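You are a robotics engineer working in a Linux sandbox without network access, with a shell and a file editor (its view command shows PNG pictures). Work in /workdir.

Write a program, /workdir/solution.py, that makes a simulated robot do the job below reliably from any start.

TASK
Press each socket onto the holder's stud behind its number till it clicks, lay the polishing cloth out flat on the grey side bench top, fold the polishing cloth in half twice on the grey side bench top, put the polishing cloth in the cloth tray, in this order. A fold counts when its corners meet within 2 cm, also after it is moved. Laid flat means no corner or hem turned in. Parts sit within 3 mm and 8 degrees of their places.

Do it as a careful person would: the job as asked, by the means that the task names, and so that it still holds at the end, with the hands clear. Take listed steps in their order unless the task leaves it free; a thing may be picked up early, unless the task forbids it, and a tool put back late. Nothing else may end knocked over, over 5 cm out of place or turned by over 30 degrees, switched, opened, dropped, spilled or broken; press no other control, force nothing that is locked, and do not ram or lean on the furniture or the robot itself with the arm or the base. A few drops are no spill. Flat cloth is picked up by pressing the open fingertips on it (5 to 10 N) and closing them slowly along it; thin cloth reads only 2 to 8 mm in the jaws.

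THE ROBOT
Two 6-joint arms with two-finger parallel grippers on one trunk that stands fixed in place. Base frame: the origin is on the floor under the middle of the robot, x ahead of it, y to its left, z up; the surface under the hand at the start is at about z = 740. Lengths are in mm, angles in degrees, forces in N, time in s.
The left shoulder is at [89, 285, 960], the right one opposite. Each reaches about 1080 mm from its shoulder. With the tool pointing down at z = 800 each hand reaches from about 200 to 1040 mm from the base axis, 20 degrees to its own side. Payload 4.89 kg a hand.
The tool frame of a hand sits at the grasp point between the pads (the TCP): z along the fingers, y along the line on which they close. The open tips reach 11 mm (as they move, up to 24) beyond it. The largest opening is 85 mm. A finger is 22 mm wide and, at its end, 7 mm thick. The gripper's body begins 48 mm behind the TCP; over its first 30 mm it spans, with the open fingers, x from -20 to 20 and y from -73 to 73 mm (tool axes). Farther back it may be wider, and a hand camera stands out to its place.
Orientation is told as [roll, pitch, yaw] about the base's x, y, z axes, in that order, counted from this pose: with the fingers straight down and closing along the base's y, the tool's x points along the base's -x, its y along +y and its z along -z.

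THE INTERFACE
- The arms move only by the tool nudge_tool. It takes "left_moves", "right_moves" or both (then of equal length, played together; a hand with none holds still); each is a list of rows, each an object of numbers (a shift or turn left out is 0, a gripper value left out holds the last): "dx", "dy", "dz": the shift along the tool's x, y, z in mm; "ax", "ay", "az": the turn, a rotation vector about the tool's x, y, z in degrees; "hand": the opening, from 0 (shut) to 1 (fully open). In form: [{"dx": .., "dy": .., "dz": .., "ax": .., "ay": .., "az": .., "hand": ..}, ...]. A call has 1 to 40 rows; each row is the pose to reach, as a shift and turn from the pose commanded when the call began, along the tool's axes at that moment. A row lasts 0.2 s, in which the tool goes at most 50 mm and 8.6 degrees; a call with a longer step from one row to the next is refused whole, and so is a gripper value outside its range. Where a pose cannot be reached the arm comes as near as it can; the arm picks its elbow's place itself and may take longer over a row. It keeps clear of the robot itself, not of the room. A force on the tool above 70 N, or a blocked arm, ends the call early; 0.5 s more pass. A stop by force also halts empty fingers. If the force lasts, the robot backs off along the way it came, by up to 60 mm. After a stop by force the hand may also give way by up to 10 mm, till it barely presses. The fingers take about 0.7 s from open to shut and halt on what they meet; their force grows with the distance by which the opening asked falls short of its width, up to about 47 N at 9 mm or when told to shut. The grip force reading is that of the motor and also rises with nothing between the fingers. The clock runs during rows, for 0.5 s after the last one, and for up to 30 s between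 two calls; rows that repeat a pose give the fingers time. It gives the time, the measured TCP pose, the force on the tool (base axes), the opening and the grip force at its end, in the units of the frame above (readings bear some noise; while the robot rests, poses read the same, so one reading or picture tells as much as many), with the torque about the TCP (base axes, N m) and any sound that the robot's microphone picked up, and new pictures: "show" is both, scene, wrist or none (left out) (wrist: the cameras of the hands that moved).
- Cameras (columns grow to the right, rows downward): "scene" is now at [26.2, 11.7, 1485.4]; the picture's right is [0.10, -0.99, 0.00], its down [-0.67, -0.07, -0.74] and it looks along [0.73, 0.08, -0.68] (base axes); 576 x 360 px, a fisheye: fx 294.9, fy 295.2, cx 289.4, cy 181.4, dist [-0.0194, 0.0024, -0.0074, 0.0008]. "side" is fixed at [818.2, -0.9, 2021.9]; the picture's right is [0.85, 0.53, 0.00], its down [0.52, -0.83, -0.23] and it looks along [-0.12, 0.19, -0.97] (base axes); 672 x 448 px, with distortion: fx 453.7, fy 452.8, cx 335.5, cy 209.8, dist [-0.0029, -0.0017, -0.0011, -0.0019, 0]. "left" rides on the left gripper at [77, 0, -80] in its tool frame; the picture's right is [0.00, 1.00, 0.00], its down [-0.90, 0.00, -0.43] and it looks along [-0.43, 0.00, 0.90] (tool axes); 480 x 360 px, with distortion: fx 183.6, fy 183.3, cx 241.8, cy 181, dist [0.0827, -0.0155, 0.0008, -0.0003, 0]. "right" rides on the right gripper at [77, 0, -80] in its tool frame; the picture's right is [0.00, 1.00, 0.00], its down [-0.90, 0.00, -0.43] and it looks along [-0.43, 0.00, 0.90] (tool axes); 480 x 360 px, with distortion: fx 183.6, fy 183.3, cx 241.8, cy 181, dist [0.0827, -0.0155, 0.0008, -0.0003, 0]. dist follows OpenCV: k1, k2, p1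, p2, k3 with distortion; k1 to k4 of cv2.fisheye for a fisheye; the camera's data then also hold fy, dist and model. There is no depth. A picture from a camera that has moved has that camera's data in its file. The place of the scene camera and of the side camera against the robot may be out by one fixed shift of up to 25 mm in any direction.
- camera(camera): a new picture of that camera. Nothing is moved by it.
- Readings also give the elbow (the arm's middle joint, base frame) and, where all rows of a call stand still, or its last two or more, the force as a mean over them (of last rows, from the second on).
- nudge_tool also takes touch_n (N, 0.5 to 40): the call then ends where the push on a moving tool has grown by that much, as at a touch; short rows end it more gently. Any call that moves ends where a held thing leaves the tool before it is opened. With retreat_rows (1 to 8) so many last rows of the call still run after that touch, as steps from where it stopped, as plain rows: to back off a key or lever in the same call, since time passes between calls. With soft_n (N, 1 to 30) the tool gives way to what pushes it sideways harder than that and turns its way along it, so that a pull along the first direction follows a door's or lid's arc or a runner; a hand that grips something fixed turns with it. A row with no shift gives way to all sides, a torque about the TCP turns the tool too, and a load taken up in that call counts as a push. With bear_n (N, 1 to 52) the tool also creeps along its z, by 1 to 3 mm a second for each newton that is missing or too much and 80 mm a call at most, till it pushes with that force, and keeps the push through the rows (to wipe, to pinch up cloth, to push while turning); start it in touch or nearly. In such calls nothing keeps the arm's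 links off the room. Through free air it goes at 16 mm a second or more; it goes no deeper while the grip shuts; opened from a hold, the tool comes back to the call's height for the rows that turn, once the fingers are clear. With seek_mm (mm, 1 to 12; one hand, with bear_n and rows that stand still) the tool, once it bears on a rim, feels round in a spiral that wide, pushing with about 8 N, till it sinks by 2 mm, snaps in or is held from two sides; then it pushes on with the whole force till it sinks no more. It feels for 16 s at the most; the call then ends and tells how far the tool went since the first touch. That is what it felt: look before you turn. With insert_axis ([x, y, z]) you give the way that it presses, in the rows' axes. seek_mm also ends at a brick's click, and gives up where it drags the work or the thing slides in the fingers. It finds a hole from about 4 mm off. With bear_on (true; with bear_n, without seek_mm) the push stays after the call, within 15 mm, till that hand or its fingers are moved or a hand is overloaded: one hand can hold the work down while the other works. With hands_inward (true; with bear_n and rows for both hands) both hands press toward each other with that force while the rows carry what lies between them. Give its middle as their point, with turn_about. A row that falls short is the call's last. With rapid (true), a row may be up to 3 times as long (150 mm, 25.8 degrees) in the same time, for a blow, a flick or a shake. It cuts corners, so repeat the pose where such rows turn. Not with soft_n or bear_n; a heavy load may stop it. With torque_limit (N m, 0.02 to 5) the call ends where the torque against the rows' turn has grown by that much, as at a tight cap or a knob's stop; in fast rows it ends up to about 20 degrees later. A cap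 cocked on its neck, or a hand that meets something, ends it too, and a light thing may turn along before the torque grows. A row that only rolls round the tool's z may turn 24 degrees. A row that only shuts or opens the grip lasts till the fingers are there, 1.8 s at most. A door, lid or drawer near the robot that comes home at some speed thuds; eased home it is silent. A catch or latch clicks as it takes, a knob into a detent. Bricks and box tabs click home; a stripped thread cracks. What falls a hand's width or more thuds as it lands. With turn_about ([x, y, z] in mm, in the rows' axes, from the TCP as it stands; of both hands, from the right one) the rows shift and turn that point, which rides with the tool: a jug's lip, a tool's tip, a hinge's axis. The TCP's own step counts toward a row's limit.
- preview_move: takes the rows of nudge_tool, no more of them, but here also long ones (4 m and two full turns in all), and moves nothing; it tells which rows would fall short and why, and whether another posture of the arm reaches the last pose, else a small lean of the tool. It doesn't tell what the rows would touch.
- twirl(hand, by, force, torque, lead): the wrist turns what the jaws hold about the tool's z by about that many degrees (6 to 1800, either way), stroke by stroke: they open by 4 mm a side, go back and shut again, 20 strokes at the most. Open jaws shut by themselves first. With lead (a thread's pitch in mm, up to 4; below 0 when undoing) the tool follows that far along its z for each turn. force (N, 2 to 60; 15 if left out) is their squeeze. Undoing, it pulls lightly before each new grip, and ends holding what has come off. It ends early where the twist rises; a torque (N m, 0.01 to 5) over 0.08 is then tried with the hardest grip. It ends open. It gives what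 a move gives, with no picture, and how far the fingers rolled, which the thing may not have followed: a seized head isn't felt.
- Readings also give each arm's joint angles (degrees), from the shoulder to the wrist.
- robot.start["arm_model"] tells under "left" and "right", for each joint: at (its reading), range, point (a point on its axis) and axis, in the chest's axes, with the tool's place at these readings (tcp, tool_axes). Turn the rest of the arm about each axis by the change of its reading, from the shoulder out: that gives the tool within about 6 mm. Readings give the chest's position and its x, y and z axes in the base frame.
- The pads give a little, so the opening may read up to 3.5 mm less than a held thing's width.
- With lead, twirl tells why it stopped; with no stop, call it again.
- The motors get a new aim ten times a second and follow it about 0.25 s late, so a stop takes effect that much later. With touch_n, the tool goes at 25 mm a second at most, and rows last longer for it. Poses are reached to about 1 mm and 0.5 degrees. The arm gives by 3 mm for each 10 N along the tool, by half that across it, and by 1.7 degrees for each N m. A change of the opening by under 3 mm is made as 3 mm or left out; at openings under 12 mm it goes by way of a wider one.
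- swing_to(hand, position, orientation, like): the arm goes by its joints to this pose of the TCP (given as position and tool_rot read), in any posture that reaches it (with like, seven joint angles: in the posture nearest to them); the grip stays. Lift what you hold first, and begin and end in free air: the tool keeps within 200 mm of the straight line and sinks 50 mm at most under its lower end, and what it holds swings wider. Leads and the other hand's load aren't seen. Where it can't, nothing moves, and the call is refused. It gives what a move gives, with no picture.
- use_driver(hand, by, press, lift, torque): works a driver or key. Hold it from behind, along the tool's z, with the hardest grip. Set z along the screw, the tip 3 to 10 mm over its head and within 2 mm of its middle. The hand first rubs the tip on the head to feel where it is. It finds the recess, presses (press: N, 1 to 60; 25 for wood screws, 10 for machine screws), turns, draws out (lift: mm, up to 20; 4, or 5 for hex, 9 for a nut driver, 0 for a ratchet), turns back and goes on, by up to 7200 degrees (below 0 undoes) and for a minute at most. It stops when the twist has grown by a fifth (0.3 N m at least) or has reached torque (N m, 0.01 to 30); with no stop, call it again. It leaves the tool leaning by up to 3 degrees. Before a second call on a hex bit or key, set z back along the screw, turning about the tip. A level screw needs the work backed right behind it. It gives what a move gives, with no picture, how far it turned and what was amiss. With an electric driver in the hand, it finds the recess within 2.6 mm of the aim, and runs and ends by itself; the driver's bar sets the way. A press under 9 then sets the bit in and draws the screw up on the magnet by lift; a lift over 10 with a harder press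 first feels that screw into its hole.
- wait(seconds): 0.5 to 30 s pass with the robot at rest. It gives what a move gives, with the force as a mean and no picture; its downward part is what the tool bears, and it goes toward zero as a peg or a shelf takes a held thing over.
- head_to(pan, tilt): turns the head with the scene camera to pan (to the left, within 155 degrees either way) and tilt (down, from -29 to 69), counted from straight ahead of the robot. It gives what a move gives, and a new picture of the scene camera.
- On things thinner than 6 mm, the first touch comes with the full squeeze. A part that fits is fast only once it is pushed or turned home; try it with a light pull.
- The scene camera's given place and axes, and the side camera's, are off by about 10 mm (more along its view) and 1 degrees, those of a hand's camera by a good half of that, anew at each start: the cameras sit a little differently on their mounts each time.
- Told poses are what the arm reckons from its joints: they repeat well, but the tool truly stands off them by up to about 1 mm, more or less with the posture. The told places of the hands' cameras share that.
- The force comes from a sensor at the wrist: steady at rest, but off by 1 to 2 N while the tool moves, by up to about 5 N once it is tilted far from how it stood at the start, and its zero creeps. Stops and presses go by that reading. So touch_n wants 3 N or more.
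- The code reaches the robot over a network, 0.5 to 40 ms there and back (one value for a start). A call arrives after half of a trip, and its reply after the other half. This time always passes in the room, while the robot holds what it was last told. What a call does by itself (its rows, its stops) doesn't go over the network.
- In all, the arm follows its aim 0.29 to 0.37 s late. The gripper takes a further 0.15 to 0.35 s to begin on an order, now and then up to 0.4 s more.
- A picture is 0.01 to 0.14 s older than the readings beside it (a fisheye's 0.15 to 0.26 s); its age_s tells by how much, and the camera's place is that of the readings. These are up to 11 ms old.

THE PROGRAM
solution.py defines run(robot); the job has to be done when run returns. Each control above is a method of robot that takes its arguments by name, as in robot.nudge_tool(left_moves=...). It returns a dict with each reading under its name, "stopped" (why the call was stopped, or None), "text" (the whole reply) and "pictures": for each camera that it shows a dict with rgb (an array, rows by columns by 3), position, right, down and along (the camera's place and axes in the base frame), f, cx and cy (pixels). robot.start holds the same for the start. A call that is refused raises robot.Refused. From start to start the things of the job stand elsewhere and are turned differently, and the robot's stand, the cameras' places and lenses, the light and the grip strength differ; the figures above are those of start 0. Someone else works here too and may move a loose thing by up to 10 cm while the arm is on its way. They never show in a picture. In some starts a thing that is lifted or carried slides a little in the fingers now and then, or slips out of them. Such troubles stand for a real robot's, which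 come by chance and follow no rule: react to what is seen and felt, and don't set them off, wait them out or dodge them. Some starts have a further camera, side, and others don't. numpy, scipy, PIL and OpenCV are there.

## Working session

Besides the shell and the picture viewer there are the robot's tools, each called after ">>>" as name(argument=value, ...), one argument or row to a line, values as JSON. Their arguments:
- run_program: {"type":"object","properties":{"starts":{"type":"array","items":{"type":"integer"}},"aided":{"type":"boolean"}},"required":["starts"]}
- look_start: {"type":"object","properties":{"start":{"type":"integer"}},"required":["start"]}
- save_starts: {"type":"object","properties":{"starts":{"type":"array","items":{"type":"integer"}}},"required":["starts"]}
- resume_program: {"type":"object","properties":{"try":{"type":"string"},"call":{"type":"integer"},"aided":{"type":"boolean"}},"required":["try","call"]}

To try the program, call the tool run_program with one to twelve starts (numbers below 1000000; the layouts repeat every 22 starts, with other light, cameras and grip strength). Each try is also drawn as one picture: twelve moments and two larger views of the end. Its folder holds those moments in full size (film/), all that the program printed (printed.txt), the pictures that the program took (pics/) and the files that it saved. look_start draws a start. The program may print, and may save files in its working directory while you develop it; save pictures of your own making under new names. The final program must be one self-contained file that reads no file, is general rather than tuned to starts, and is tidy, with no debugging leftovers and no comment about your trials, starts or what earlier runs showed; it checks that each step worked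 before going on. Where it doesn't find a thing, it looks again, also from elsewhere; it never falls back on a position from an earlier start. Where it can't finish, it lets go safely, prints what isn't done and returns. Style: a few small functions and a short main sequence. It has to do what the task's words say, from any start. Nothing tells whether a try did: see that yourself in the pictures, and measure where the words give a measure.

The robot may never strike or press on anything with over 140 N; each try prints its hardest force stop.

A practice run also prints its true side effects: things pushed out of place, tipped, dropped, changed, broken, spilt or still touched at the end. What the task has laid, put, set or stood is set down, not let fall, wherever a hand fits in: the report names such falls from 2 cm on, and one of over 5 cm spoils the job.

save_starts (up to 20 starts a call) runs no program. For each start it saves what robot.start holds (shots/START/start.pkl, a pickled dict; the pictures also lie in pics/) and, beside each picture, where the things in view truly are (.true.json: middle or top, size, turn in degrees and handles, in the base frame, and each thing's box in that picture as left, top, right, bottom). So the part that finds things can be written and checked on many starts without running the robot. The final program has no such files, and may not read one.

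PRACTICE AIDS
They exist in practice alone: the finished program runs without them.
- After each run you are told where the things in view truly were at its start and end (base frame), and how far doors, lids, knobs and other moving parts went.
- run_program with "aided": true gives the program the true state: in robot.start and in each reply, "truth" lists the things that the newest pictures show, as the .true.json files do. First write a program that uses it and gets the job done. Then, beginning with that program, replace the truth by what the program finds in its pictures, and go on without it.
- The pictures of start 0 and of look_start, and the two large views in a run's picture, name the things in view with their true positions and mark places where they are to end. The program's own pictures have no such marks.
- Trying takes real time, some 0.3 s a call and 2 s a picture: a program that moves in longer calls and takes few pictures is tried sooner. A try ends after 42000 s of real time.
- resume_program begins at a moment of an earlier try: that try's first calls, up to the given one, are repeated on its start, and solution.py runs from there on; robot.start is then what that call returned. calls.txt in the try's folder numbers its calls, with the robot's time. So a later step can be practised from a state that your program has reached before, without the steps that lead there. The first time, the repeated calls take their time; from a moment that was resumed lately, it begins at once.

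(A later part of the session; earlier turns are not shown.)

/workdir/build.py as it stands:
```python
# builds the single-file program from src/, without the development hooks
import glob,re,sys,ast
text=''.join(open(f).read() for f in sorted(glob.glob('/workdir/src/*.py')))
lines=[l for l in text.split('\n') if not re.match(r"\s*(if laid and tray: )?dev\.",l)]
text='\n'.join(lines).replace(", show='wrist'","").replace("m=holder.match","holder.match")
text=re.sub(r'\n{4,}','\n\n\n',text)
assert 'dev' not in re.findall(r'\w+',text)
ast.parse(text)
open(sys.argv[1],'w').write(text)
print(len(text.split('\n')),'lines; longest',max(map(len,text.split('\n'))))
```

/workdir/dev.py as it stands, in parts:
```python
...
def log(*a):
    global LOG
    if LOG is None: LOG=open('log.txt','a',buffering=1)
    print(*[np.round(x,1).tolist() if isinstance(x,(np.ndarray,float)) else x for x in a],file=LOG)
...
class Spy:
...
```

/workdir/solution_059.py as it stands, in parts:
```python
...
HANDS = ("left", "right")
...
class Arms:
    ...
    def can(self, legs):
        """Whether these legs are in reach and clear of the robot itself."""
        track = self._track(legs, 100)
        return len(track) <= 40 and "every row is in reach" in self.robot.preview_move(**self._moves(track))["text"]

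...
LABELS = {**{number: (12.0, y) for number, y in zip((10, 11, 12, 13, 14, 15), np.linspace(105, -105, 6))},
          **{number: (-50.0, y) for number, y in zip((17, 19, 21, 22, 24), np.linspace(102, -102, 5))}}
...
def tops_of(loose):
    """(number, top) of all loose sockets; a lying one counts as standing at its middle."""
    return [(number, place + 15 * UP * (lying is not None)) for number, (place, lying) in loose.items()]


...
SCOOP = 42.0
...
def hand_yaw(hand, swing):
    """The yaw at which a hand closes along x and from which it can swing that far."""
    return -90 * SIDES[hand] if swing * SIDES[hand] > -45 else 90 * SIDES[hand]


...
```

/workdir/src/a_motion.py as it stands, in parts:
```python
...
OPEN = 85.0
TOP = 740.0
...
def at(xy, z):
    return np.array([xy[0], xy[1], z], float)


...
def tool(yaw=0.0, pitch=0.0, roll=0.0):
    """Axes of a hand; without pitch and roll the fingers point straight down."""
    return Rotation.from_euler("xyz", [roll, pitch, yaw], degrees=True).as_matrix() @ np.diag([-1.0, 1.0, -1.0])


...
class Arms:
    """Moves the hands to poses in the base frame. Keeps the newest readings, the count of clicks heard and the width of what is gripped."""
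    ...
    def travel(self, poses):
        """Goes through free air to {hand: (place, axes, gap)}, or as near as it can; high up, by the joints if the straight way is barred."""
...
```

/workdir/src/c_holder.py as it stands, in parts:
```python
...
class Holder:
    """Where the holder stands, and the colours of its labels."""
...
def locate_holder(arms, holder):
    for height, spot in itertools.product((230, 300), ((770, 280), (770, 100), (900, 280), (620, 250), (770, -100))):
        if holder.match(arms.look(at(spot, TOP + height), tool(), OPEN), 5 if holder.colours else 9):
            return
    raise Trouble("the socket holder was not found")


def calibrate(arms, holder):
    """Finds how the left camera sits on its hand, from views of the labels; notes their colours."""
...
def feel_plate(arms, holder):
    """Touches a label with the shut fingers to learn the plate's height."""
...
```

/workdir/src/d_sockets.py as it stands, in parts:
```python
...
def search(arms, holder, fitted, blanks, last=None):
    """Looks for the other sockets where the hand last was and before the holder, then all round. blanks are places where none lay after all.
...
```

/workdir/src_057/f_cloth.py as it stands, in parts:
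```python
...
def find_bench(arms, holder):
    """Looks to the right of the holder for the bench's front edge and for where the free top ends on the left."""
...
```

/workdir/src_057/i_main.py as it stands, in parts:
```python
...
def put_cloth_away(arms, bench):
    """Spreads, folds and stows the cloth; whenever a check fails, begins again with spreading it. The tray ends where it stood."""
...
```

View /workdir/runs/059_start105/film.png

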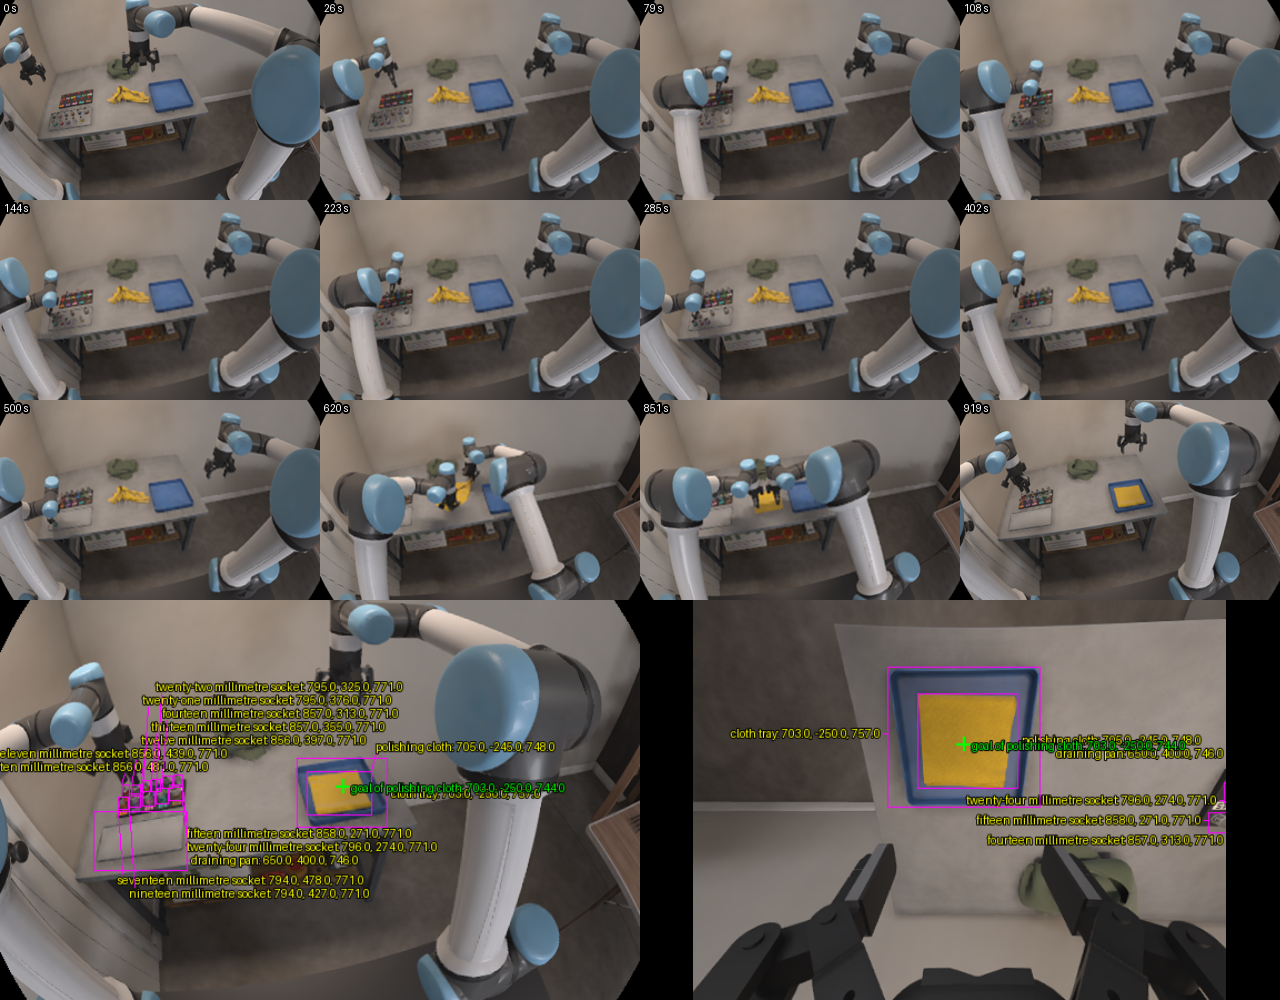

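```bash
cd /workdir && python - <<'E'
import glob,re,numpy as np
for f in sorted(glob.glob('runs/054_*/log.txt')):
    L=open(f).read().split('\n')
    i=max(k for k,l in enumerate(L) if l.startswith('FLAT'))
    print(f[5:16]); last=''; rows=[]
    for l in L[i:]:
        if l.startswith('#'): last=' '.join(l.split()[:3:2])
        if l.startswith('AIM'): rows.append(('AIM',None))
        if 'CLOTH' in l:
            c=np.array(eval(re.search(r'\[\[.*\]\]',l).group(0)))
            if np.ptp(c,axis=0).max()<45: rows.append((last,c))
    rows=[r for r in rows if r[1] is not None]
    order=np.argsort(-rows[-1][1][:,2],kind='stable')
    for name,c in rows:
        c=c[order]; print('   ',name.ljust(16),c[-1].tolist(),(c[:-1]-c[-1]).tolist())
E
```

```text
054_start44
    #395 must        [762, -74, 767] [[8, -5, -26], [1, -3, 0], [11, -7, -24]]
    #400 look        [773, -76, 746] [[-3, -3, -5], [3, -1, -3], [0, -5, -3]]
    #407 look        [641, -83, 745] [[-1, 1, -4], [0, -4, -2], [-4, -2, -2]]
    #414 look        [639, 81, 745] [[0, 0, -4], [-5, -2, -2], [-3, 2, -2]]
    #434 take_hem    [517, 83, 760] [[1, 0, -7], [-4, -2, 1], [-1, 2, -3]]
    #438 must        [763, -181, 772] [[-3, -1, -4], [-1, -1, 5], [-2, 3, -1]]
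    #446 look        [805, -188, 749] [[-7, 2, 3], [2, -1, 2], [-4, 4, 1]]
    #457 look        [839, -244, 749] [[-5, 5, 3], [2, -2, 2], [-2, 5, 1]]
    #465 look        [834, -243, 749] [[-5, 6, 3], [2, -1, 2], [-2, 6, 1]]
054_start45
    #421 must        [791, -14, 765] [[15, 0, -24], [13, 1, -19], [1, -5, -1]]
    #426 look        [800, -16, 747] [[6, 2, -6], [5, 2, -4], [6, -2, -3]]
    #433 look        [688, -7, 747] [[3, -7, -6], [3, -6, -4], [-2, -7, -3]]
    #440 look        [692, 152, 748] [[-11, -6, -7], [-10, -6, -5], [-11, -1, -4]]
    #460 take_hem    [570, 153, 761] [[-5, -6, 2], [-5, -7, 3], [-6, -1, 5]]
    #464 must        [814, -95, 771] [[-3, -4, 8], [-2, -5, 9], [0, 1, 10]]
    #472 look        [840, -94, 745] [[0, -10, 9], [3, -10, 5], [5, -3, 5]]
    #483 look        [827, -117, 745] [[3, -9, 9], [6, -9, 5], [6, -2, 5]]
054_start46
    #376 must        [753, -30, 766] [[12, 1, -23], [12, 1, -16], [-2, 2, -5]]
    #381 look        [762, -31, 747] [[3, 2, -6], [4, 2, -2], [-1, 3, -1]]
    #388 look        [639, -22, 747] [[2, -4, -6], [2, -5, -3], [2, 1, -1]]
    #395 look        [637, 142, 746] [[-9, -5, -5], [-11, -4, -1], [-5, -4, 0]]
    #415 take_hem    [519, 143, 756] [[-5, -4, 1], [-8, -4, 5], [-4, -4, 2]]
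    #419 must        [762, -112, 767] [[-2, -4, 7], [0, -3, 10], [0, -3, 4]]
    #427 look        [781, -114, 745] [[-2, -3, 9], [3, -4, 3], [2, -2, 1]]
    #438 look        [820, -86, 745] [[-4, -2, 9], [2, -4, 3], [1, -2, 1]]
054_start47
    #405 must        [762, -116, 768] [[17, -2, -27], [16, -2, -23], [2, -4, 1]]
    #410 look        [772, -118, 747] [[7, -1, -6], [6, -1, -4], [8, -1, -3]]
    #417 look        [640, -104, 747] [[1, -7, -6], [1, -6, -4], [0, -8, -3]]
    #424 look        [641, 50, 747] [[-10, -1, -6], [-9, -1, -4], [-9, 0, -3]]
    #445 take_hem    [519, 53, 756] [[-5, -2, -1], [-5, -2, 1], [-5, 0, 3]]
    #449 must        [764, -198, 768] [[-2, 0, 4], [-1, 0, 5], [0, 2, 6]]
    #457 look        [792, -199, 745] [[-3, -2, 10], [1, -4, 8], [2, -1, 7]]
    #468 look        [843, -248, 745] [[-4, -1, 10], [0, -4, 8], [2, -1, 7]]
054_start48
    #597 must        [754, -68, 769] [[11, -5, -28], [13, -5, -22], [-1, -4, -4]]
    #602 look        [766, -70, 748] [[-1, -3, -7], [1, -3, -2], [-2, -3, 0]]
    #609 look        [641, -63, 748] [[-3, 0, -7], [-3, -2, -2], [-3, 2, 0]]
    #616 look        [638, 100, 749] [[-2, 1, -8], [-4, 1, -3], [-1, 2, -2]]
    #636 take_hem    [516, 99, 762] [[1, 1, -4], [-2, 1, -1], [0, 1, -1]]
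    #640 must        [765, -147, 776] [[-2, 2, -2], [-1, 2, 0], [-1, 2, -1]]
    #648 look        [798, -150, 745] [[-6, 1, 12], [-2, 2, 3], [-1, 1, 1]]
    #659 look        [794, -174, 745] [[-6, -1, 13], [-1, 1, 3], [0, 1, 1]]
054_start49
    #409 must        [789, -31, 765] [[14, 2, -22], [8, 4, -24], [-1, -4, -2]]
    #414 look        [804, -32, 745] [[-2, 1, -3], [-7, 3, -4], [-7, -4, 2]]
    #421 look        [686, -31, 744] [[0, 2, -2], [2, 8, -3], [-5, 8, 2]]
    #428 look        [679, 137, 744] [[1, -2, -2], [6, -4, -3], [7, 4, 2]]
    #448 take_hem    [562, 137, 763] [[2, -2, -4], [5, -4, -8], [4, 5, -4]]
    #452 must        [812, -115, 775] [[-1, -2, -1], [-3, -6, -6], [0, 3, -7]]
    #460 look        [845, -121, 750] [[-2, -4, 5], [-9, -5, 5], [-3, 4, -1]]
    #471 look        [867, -147, 750] [[-3, -4, 5], [-10, -4, 5], [-2, 4, 0]]
054_start50
    #480 must        [756, -132, 765] [[20, 5, -17], [18, 4, -16], [3, -2, 3]]
    #485 look        [767, -132, 751] [[8, 4, -4], [7, 3, -3], [7, -3, 0]]
    #492 look        [585, -119, 749] [[5, -9, -5], [4, -7, -4], [-2, -8, -1]]
    #499 look        [587, 35, 749] [[-10, -5, -5], [-8, -4, -4], [-9, 2, -1]]
    #519 take_hem    [463, 36, 764] [[-2, -5, -2], [-3, -5, 1], [-3, 1, 3]]
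    #523 must        [714, -211, 775] [[-2, -4, 3], [-1, -4, 6], [0, 2, 3]]
    #531 look        [744, -214, 745] [[-6, -5, 9], [-1, -6, 7], [0, 0, 1]]
    #542 look        [725, -166, 745] [[-3, -7, 9], [2, -7, 7], [1, 0, 1]]
054_start51
    #376 must        [752, -95, 769] [[10, -1, -28], [14, 4, -24], [-2, 3, -5]]
    #381 look        [761, -96, 746] [[1, 0, -5], [6, 5, -4], [-1, 2, -1]]
    #388 look        [636, -80, 745] [[3, -3, -4], [8, -7, -2], [3, -1, -1]]
    #395 look        [638, 88, 745] [[-9, -5, -4], [-13, -10, -2], [-7, -5, 1]]
    #415 take_hem    [519, 87, 754] [[-3, -6, 1], [-8, -10, 6], [-4, -5, 3]]
    #419 must        [762, -172, 765] [[-2, -4, 5], [-1, -6, 12], [0, -2, 7]]
    #427 look        [786, -175, 745] [[-7, -2, 13], [4, -8, 7], [3, -1, 1]]
    #438 look        [814, -229, 745] [[-9, 0, 13], [1, -8, 7], [2, -2, 1]]
054_start52
    #373 must        [762, -125, 765] [[3, 5, -24], [10, 10, -16], [-1, 4, -3]]
    #378 look        [769, -126, 750] [[-3, 6, -9], [3, 11, -5], [1, 4, -3]]
    #385 look        [585, -115, 749] [[6, 2, -8], [11, -2, -4], [4, -1, -3]]
    #392 look        [588, 53, 749] [[-1, -7, -8], [-6, -12, -4], [-3, -5, -3]]
    #412 take_hem    [464, 54, 761] [[1, -8, -8], [-3, -12, -2], [-1, -5, -2]]
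    #416 must        [713, -199, 772] [[-4, -8, -1], [-2, -11, 5], [-2, -4, 1]]
    #424 look        [739, -201, 745] [[-12, -7, 9], [-3, -12, 4], [-2, -4, 2]]
    #435 look        [698, -196, 745] [[-7, -11, 9], [3, -11, 4], [0, -4, 2]]
054_start53
    #394 must        [761, -110, 768] [[12, -3, -26], [10, -5, -25], [1, -5, -1]]
    #399 look        [771, -112, 746] [[2, -1, -5], [-1, -3, -4], [7, -3, -2]]
    #406 look        [640, -108, 746] [[0, -2, -5], [-2, 1, -4], [-2, -7, -2]]
    #413 look        [640, 49, 747] [[-2, 0, -6], [1, 2, -5], [-7, 2, -2]]
    #433 take_hem    [517, 48, 761] [[0, 0, -6], [1, 2, -7], [-4, 3, 2]]
    #437 must        [766, -208, 773] [[-2, -1, -2], [-2, 0, -4], [0, 4, 5]]
    #445 look        [801, -211, 745] [[-11, 0, 7], [-9, 0, 5], [4, -1, 2]]
    #456 look        [769, -172, 745] [[-10, -4, 6], [-8, -3, 5], [4, 1, 2]]
```

```bash
cd /workdir && awk 'length>140{print FILENAME": "FNR": "length": "$0}' src/*.py | grep -v "dev\." ; cat >> xc.py <<'E'

def run_fetch(robot):
    spy=dev.Spy(robot); arms=Arms(spy)
    arms.travel({"right": (at((520, -420), TOP + 290), tool(), OPEN)})
    holder=Holder(752); locate_holder(arms,holder); feel_plate(arms,holder); calibrate(arms,holder)
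    old=choose_grips; n=[0]
    def none_first(*a):
        n[0]+=1
        if n[0]<=2: log('FORCED FETCH'); return None
        return old(*a)
    globals()['choose_grips']=none_first
    put_cloth_away(arms,find_bench(arms,holder)); log('DONE')
E
cat > solution.py <<'E'
import sys; sys.path.insert(0,'/workdir')
import xc, dev
def run(robot):
    xc.run_fetch(robot)
E
```

```text
src/a_motion.py: 109: 142:         """Goes through free air to {hand: (place, axes, gap)}, or as near as it can; high up, by the joints if the straight way is barred."""
src/c_holder.py: 76: 150:         return np.all([abs((xy[..., :2] - self.pose[:2]) @ heading(self.pose[2] + angle)) < half + margin for angle, half in ((0, 62), (90, 126))], 0)
src/c_holder.py: 139: 143:         return np.concatenate([(view.remount(x[:6]).project(np.array([at(holder.place(LABELS[number], x[6:]), holder.z) for number in pixels]))
src/d_sockets.py: 59: 141:     """Tells standing sockets by their rims' size and their bands' colour, away from the known (number, top). Gives {number: (top, None)}."""
src/d_sockets.py: 122: 141:     """Looks for the other sockets where the hand last was and before the holder, then all round. blanks are places where none lay after all.
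src/d_sockets.py: 137: 150:                 score, *where = max((lying_socket(view, holder, number, known + blanks + tops_of(found)) for view in views), key=lambda seen: seen[0])
src/e_fit.py: 44: 141:     studs = [(stud, foot_radius(number) + 6) for stud in map(holder.stud, LABELS) if min(math.dist(stud, start), math.dist(stud, goal)) > 26]
src/e_fit.py: 97: 151:         fingers = [top[:2] + side * heading(yaw) * (foot_radius(number) + 9) + heading(yaw + 90) * along for side in (1, -1) for along in (-15, -4, 7)]
src/e_fit.py: 123: 147:     """Carries the socket along the holder's front till one picture shows it with the labels. Gives its top in the hand's axes, None if it slid."""
src/g_handle.py: 26: 143:         if math.hypot(math.sqrt(max(wrist[:2] @ wrist[:2] - 136 ** 2, 0)) - 100 * math.sqrt(1 - outward ** 2), wrist[2] - 100 * outward) < 805:
src/g_handle.py: 44: 148:                 arms.go([grip(middle + share * (goal - middle), yaw + share * (goal_yaw - yaw), 10) for share in np.linspace(0, 1, 9)[1:]], step=15)
src/g_handle.py: 155: 149:     arms.must([by_hem(bench, ends + x, ys, floor + height, lean) for x, height, lean in ((-45, 60, 25), (0, 18, 30))], step=12, hold=1, show='wrist')
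src/g_handle.py: 159: 142:     arms.go([by_hem(bench, ends + x, ys, floor + height, lean, 16) for x, height, lean in ((30, 21, 30), (35, 60, 25), (0, 130, 0))], step=12)
src/g_handle.py: 190: 155:     arms.must([by_hem(bench, bench.front + ahead, ys, height, lean) for ahead, height, lean in ((-10, 25, -SCOOP), (10, 110, -25), (40, 215, 0))], step=16)
src/h_spread.py: 38: 142:         return (one + other + 2 * math.exp(-(over / (25 if over > 0 else 90)) ** 2) + 0.6 * math.exp(-(min(left[0], right[0]) - nearest) / 40)
src/h_spread.py: 40: 151:     pairs = [(left, right) for left, right in itertools.permutations(holds, 2) if left[0][1] > right[0][1] - 30 and math.dist(left[0], right[0]) > 110]
src/h_spread.py: 74: 151:         return {hand: tip_pose(hand, at(middle + SIDES[hand] * span / 2 * heading(yaw + 90), bench.z + height), tool(hand_yaw(hand, swing) + yaw), gap)
src/h_spread.py: 76: 161:     arms.must([poses(start + share * (bench.spot(60) - start), 130 + 230 * share, span, swing * (1 - share)) for share in np.linspace(0, 1, 6)], step=30, hold=1)
src/h_spread.py: 90: 146:     points = points[(points[:, 0] > bench.front + 15) & (points[:, 1] < bench.left - 30) & (abs(abs(points - bench.tray).max(1) - TRAY / 2) > 35)]
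```

>>> run_program(
  starts=[48,50,53],
  aided=true,
)

```text
start 48: the program ran to its end; ended at 860 s after 353 calls; force stops 0; side effects: none; picture: runs/060_start48/film.png
truly, at the start (base frame, mm): ten millimetre socket middle [620.0, 449.0, 763.0], turned -90.0 degrees; eleven millimetre socket middle [680.0, 425.0, 763.0], turned -53.0 degrees; twelve millimetre socket middle [620.0, 303.0, 763.0], turned -16.0 degrees; thirteen millimetre socket middle [680.0, 328.0, 763.0], turned 21.0 degrees; fourteen millimetre socket middle [680.0, 522.0, 763.0], turned 58.0 degrees; fifteen millimetre socket middle [620.0, 352.0, 763.0], turned 95.0 degrees; seventeen millimetre socket middle [680.0, 376.0, 763.0], turned 132.0 degrees; nineteen millimetre socket middle [620.0, 400.0, 763.0], turned 169.0 degrees; twenty-one millimetre socket middle [680.0, 473.0, 763.0], turned -154.0 degrees; twenty-two millimetre socket middle [620.0, 497.0, 763.0], turned -117.0 degrees; twenty-four millimetre socket middle [680.0, 279.0, 763.0], turned -80.0 degrees; polishing cloth middle [750.0, 8.0, 760.0], its own corners [[759.0, 138.0, 741.0], [740.0, 18.0, 741.0], [692.0, -115.0, 741.0], [739.0, -96.0, 752.0]], 20% lying open; grey side bench top top [863.0, 95.0, 740.0], turned -90.0 degrees; cloth tray inside top [718.0, -279.0, 744.0], turned -80.0 degrees; draining pan middle [650.0, 400.0, 746.0], turned -90.0 degrees; cloth tray middle [718.0, -279.0, 757.0], turned -80.0 degrees
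truly, at the end (base frame, mm): ten millimetre socket middle [620.0, 449.0, 763.0], turned -90.0 degrees; eleven millimetre socket middle [680.0, 425.0, 763.0], turned -53.0 degrees; twelve millimetre socket middle [620.0, 303.0, 763.0], turned -16.0 degrees; thirteen millimetre socket middle [680.0, 328.0, 763.0], turned 21.0 degrees; fourteen millimetre socket middle [680.0, 522.0, 763.0], turned 58.0 degrees; fifteen millimetre socket middle [620.0, 352.0, 763.0], turned 95.0 degrees; seventeen millimetre socket middle [680.0, 376.0, 763.0], turned 132.0 degrees; nineteen millimetre socket middle [620.0, 400.0, 763.0], turned 169.0 degrees; twenty-one millimetre socket middle [680.0, 473.0, 763.0], turned -154.0 degrees; twenty-two millimetre socket middle [620.0, 497.0, 763.0], turned -117.0 degrees; twenty-four millimetre socket middle [680.0, 279.0, 763.0], turned -80.0 degrees; polishing cloth middle [725.0, -263.0, 748.0], its own corners [[794.0, -174.0, 751.0], [795.0, -176.0, 745.0], [789.0, -178.0, 753.0], [795.0, -177.0, 752.0]], 26% lying open; grey side bench top top [863.0, 95.0, 740.0], turned -90.0 degrees; cloth tray inside top [717.0, -274.0, 744.0], turned -81.0 degrees; draining pan middle [650.0, 400.0, 746.0], turned -90.0 degrees; cloth tray middle [717.0, -274.0, 757.0], turned -81.0 degrees

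start 50: the program ran to its end; ended at 539 s after 225 calls; force stops 0; side effects: none; picture: runs/060_start50/film.png
truly, at the start (base frame, mm): ten millimetre socket middle [570.0, 399.0, 763.0], turned -90.0 degrees; eleven millimetre socket middle [630.0, 375.0, 763.0], turned -53.0 degrees; twelve millimetre socket middle [570.0, 254.0, 763.0], turned -16.0 degrees; thirteen millimetre socket middle [630.0, 278.0, 763.0], turned 21.0 degrees; fourteen millimetre socket middle [630.0, 472.0, 763.0], turned 58.0 degrees; fifteen millimetre socket middle [570.0, 302.0, 763.0], turned 95.0 degrees; seventeen millimetre socket middle [630.0, 326.0, 763.0], turned 132.0 degrees; nineteen millimetre socket middle [570.0, 351.0, 763.0], turned 169.0 degrees; twenty-one millimetre socket middle [630.0, 423.0, 763.0], turned -154.0 degrees; twenty-two millimetre socket middle [570.0, 448.0, 763.0], turned -117.0 degrees; twenty-four millimetre socket middle [630.0, 229.0, 763.0], turned -80.0 degrees; polishing cloth middle [693.0, -36.0, 763.0], its own corners [[709.0, 88.0, 741.0], [689.0, -32.0, 741.0], [650.0, -165.0, 751.0], [619.0, -71.0, 773.0]], 18% lying open; grey side bench top top [813.0, 45.0, 740.0], turned -90.0 degrees; cloth tray inside top [679.0, -283.0, 744.0], turned -65.0 degrees; draining pan middle [600.0, 350.0, 746.0], turned -90.0 degrees; cloth tray middle [679.0, -283.0, 757.0], turned -65.0 degrees
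truly, at the end (base frame, mm): ten millimetre socket middle [570.0, 399.0, 763.0], turned -90.0 degrees; eleven millimetre socket middle [630.0, 375.0, 763.0], turned -53.0 degrees; twelve millimetre socket middle [570.0, 254.0, 763.0], turned -16.0 degrees; thirteen millimetre socket middle [630.0, 278.0, 763.0], turned 21.0 degrees; fourteen millimetre socket middle [630.0, 472.0, 763.0], turned 58.0 degrees; fifteen millimetre socket middle [570.0, 302.0, 763.0], turned 95.0 degrees; seventeen millimetre socket middle [630.0, 326.0, 763.0], turned 132.0 degrees; nineteen millimetre socket middle [570.0, 351.0, 763.0], turned 169.0 degrees; twenty-one millimetre socket middle [630.0, 423.0, 763.0], turned -154.0 degrees; twenty-two millimetre socket middle [570.0, 448.0, 763.0], turned -117.0 degrees; twenty-four millimetre socket middle [630.0, 229.0, 763.0], turned -80.0 degrees; polishing cloth middle [682.0, -272.0, 748.0], its own corners [[727.0, -166.0, 745.0], [722.0, -167.0, 745.0], [722.0, -173.0, 750.0], [725.0, -170.0, 747.0]], 27% lying open; grey side bench top top [813.0, 45.0, 740.0], turned -90.0 degrees; cloth tray inside top [677.0, -282.0, 744.0], turned -64.0 degrees; draining pan middle [600.0, 350.0, 746.0], turned -90.0 degrees; cloth tray middle [677.0, -282.0, 757.0], turned -64.0 degrees

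start 53: the program ran to its end; ended at 483 s after 212 calls; force stops 0; side effects: none; picture: runs/060_start53/film.png
truly, at the start (base frame, mm): ten millimetre socket middle [620.0, 399.0, 763.0], turned -90.0 degrees; eleven millimetre socket middle [680.0, 375.0, 763.0], turned -53.0 degrees; twelve millimetre socket middle [620.0, 253.0, 763.0], turned -16.0 degrees; thirteen millimetre socket middle [680.0, 278.0, 763.0], turned 21.0 degrees; fourteen millimetre socket middle [680.0, 472.0, 763.0], turned 58.0 degrees; fifteen millimetre socket middle [620.0, 302.0, 763.0], turned 95.0 degrees; seventeen millimetre socket middle [680.0, 326.0, 763.0], turned 132.0 degrees; nineteen millimetre socket middle [620.0, 350.0, 763.0], turned 169.0 degrees; twenty-one millimetre socket middle [680.0, 423.0, 763.0], turned -154.0 degrees; twenty-two millimetre socket middle [620.0, 447.0, 763.0], turned -117.0 degrees; twenty-four millimetre socket middle [680.0, 229.0, 763.0], turned -80.0 degrees; polishing cloth middle [740.0, -29.0, 763.0], its own corners [[759.0, 88.0, 741.0], [738.0, -32.0, 741.0], [682.0, -153.0, 762.0], [704.0, 32.0, 745.0]], 22% lying open; grey side bench top top [863.0, 45.0, 740.0], turned -90.0 degrees; cloth tray inside top [712.0, -270.0, 744.0], turned -64.0 degrees; draining pan middle [650.0, 350.0, 746.0], turned -90.0 degrees; socket holder middle [820.0, 325.0, 751.0], turned -90.0 degrees
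truly, at the end (base frame, mm): ten millimetre socket middle [620.0, 399.0, 763.0], turned -90.0 degrees; eleven millimetre socket middle [680.0, 375.0, 763.0], turned -53.0 degrees; twelve millimetre socket middle [620.0, 253.0, 763.0], turned -16.0 degrees; thirteen millimetre socket middle [680.0, 278.0, 763.0], turned 21.0 degrees; fourteen millimetre socket middle [680.0, 472.0, 763.0], turned 58.0 degrees; fifteen millimetre socket middle [620.0, 302.0, 763.0], turned 95.0 degrees; seventeen millimetre socket middle [680.0, 326.0, 763.0], turned 132.0 degrees; nineteen millimetre socket middle [620.0, 350.0, 763.0], turned 169.0 degrees; twenty-one millimetre socket middle [680.0, 423.0, 763.0], turned -154.0 degrees; twenty-two millimetre socket middle [620.0, 447.0, 763.0], turned -117.0 degrees; twenty-four millimetre socket middle [680.0, 229.0, 763.0], turned -80.0 degrees; polishing cloth middle [727.0, -279.0, 748.0], its own corners [[772.0, -175.0, 745.0], [772.0, -174.0, 749.0], [764.0, -177.0, 749.0], [762.0, -178.0, 751.0]], 27% lying open; grey side bench top top [863.0, 45.0, 740.0], turned -90.0 degrees; cloth tray inside top [713.0, -279.0, 744.0], turned -65.0 degrees; draining pan middle [650.0, 350.0, 746.0], turned -90.0 degrees; cloth tray middle [713.0, -279.0, 757.0], turned -65.0 degrees
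```

```bash
cd /workdir && cp solution_059.py solution.py && head -3 solution.py && for d in runs/060_*; do echo "== $d $(cat $d/printed.txt)"; grep -E "^(FORCED|MISSED|REDO|FLAT|FOLDED|STOWED|DONE|SPAN)|fetch|left the|passed its" $d/log.txt | cut -c1-170; done
```

```text
"""Presses the sockets onto their studs, then spreads, folds and stows the polishing cloth.

Lengths are in mm, angles in degrees, places in the robot's base frame.
== runs/060_start48 
FORCED FETCH
#47 nudge_ fetch t=81.8 (4s) R[821.1,19.7,878.4] r[0,0,0] F[0.5,0.5,-0.6] g40.0/0 
FORCED FETCH
#58 nudge_ fetch t=114.5 (6s) L[822.1,20.5,876.9] r[0,0,0] F[0.1,-0.2,-0.1] g39.6/0 
SPAN 327.6 [3.2, 2.4]
SPAN 332.5 [3.2, 2.8]
MISSED [0.0, 2.4]
#107 nudge_ pinch t=244.0 (6s) L[885.1,163.9,765.4] r[-6,0,41] F[-0.2,-0.3,3.0] g0.0/40 R[698.3,2.7,768.2] r[-6,0,40] F[1.1,-0.7,4.8] g4.4/3 stopped in row 1 (left hand):
MISSED [0.0, 1.6]
SPAN 275.6 [3.6, 3.2]
SPAN 304.4 [2.0, 2.8]
SPAN 351.6 [1.6, 3.6]
MISSED [2.0, 0.0]
MISSED [0.0, 4.0]
SPAN 308.4 [2.0, 2.4]
REDO the cloth could not be laid out flat
SPAN 335.9 [2.0, 1.6]
SPAN 255.7 [2.4, 2.4]
SPAN 303.1 [2.0, 2.4]
SPAN 300.8 [2.0, 2.4]
FLAT
FOLDED True True
FOLDED True True
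STOWED [7.5, 3.9]
DONE
== runs/060_start50 
FORCED FETCH
#49 nudge_ fetch t=90.7 (5s) R[768.5,-30.7,877.9] r[0,0,0] F[0.0,0.1,-0.2] g39.6/0 
FORCED FETCH
#60 nudge_ fetch t=119.8 (6s) L[768.2,-29.5,878.5] r[0,0,0] F[0.2,-0.4,-0.6] g39.9/0 
SPAN 280.1 [2.4, 4.8]
SPAN 297.5 [2.1, 3.6]
SPAN 299.9 [2.4, 3.6]
SPAN 303.5 [2.1, 1.5]
FLAT
FOLDED True True
FOLDED True True
STOWED [6.7, 3.2]
DONE
== runs/060_start53 
FORCED FETCH
#49 nudge_ fetch t=85.7 (5s) R[818.9,-29.2,878.0] r[0,0,0] F[-0.1,0.2,-0.3] g40.0/0 
FORCED FETCH
#60 nudge_ fetch t=114.1 (5s) L[819.9,-29.2,878.0] r[0,0,0] F[0.4,0.2,0.4] g40.5/0 
SPAN 292.5 [4.8, 3.2]
SPAN 266.7 [4.1, 2.4]
SPAN 307.6 [2.4, 2.4]
FLAT
FOLDED True True
FOLDED True True
STOWED [12.8, -10.9]
DONE
```

```bash
cd /workdir && python - <<'E'
import glob
R={
'''"""Goes through free air to {hand: (place, axes, gap)}, or as near as it can; high up, by the joints if the straight way is barred."""''':
'''"""Goes through free air to {hand: (place, axes, gap)}, or as near as it can.

        High up, it goes by the joints if the straight way is barred."""''',
'''< half + margin for angle, half in ((0, 62), (90, 126))], 0)''':'''< half + margin
                       for angle, half in ((0, 62), (90, 126))], 0)''',
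'''x[6:]), holder.z) for number in pixels]))
''':'''x[6:]), holder.z)
                                                                     for number in pixels]))
''',
'''away from the known (number, top). Gives {number: (top, None)}."""''':'''away from the known (number, top).

    Gives {number: (top, None)}."""''',
'''then all round. blanks are places where none lay after all.

    Gives {number: (place, bearing if lying)}."""''':'''then all round.

    blanks are places where none lay after all. Gives {number: (place, bearing if lying)}."""''',
'''tops_of(found)) for view in views), key=lambda seen: seen[0])''':'''tops_of(found)) for view in views),
                                    key=lambda seen: seen[0])''',
'''map(holder.stud, LABELS) if min(math.dist(stud, start)''':'''map(holder.stud, LABELS)
             if min(math.dist(stud, start)''',
''' * along for side in (1, -1) for along in (-15, -4, 7)]''':''' * along
                   for side in (1, -1) for along in (-15, -4, 7)]''',
'''shows it with the labels. Gives its top in the hand's axes, None if it slid."""''':'''shows it with the labels.

    Gives its top in the hand's axes, None if it slid."""''',
'''100 * math.sqrt(1 - outward ** 2), wrist[2] - 100 * outward) < 805:''':'''100 * math.sqrt(1 - outward ** 2),
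                      wrist[2] - 100 * outward) < 805:''',
'''(goal_yaw - yaw), 10) for share in np.linspace(0, 1, 9)[1:]], step=15)''':'''(goal_yaw - yaw), 10)
                         for share in np.linspace(0, 1, 9)[1:]], step=15)''',
'''floor + height, lean, 16) for x, height, lean in ((30, 21, 30)''':'''floor + height, lean, 16)
             for x, height, lean in ((30, 21, 30)''',
'''ys, height, lean) for ahead, height, lean in ((-10, 25, -SCOOP)''':'''ys, height, lean)
               for ahead, height, lean in ((-10, 25, -SCOOP)''',
''') ** 2) + 0.6 * math.exp(-(min(left[0], right[0]) - nearest) / 40)
                - abs(''':''') ** 2)
                + 0.6 * math.exp(-(min(left[0], right[0]) - nearest) / 40) - abs(''',
'''itertools.permutations(holds, 2) if left[0][1]''':'''itertools.permutations(holds, 2)
             if left[0][1]''',
'''bench.z + height), tool(hand_yaw(hand, swing) + yaw), gap)
                for hand in HANDS}''':'''bench.z + height),
                               tool(hand_yaw(hand, swing) + yaw), gap) for hand in HANDS}''',
'''swing * (1 - share)) for share in np.linspace(0, 1, 6)], step=30, hold=1)''':'''swing * (1 - share))
               for share in np.linspace(0, 1, 6)], step=30, hold=1)''',
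'''(points[:, 1] < bench.left - 30) & (abs(abs(''':'''(points[:, 1] < bench.left - 30)
                    & (abs(abs(''',
}
S={f:open(f).read() for f in glob.glob('src/*.py')}
for a,b in R.items():
    hits=[f for f in S if a in S[f]]; assert len(hits)==1 and S[hits[0]].count(a)==1,a
    S[hits[0]]=S[hits[0]].replace(a,b)
for f,s in S.items(): open(f,'w').write(s)
E
python build.py solution.py && python - <<'E'
import ast
def norm(p):
    t=ast.parse(open(p).read())
    for n in ast.walk(t):
        if isinstance(n,(ast.FunctionDef,ast.ClassDef,ast.Module)) and ast.get_docstring(n) is not None: n.body=n.body[1:]
    return ast.dump(t)
print('same code as run 059:',norm('/workdir/solution.py')==norm('/workdir/solution_059.py'))
E
grep -nE "open\(|import |print\(|truth|pickle|start[0-9]|trial" solution.py
```

```text
1370 lines; longest 140
same code as run 059: True
5:import contextlib
6:import itertools
7:import math
8:import re
10:import cv2
11:import numpy as np
12:from scipy import ndimage, optimize
13:from scipy.sparse import csgraph
14:from scipy.spatial.transform import Rotation
1369:        print(f"Not done: {undone}, as {trouble}.")
```

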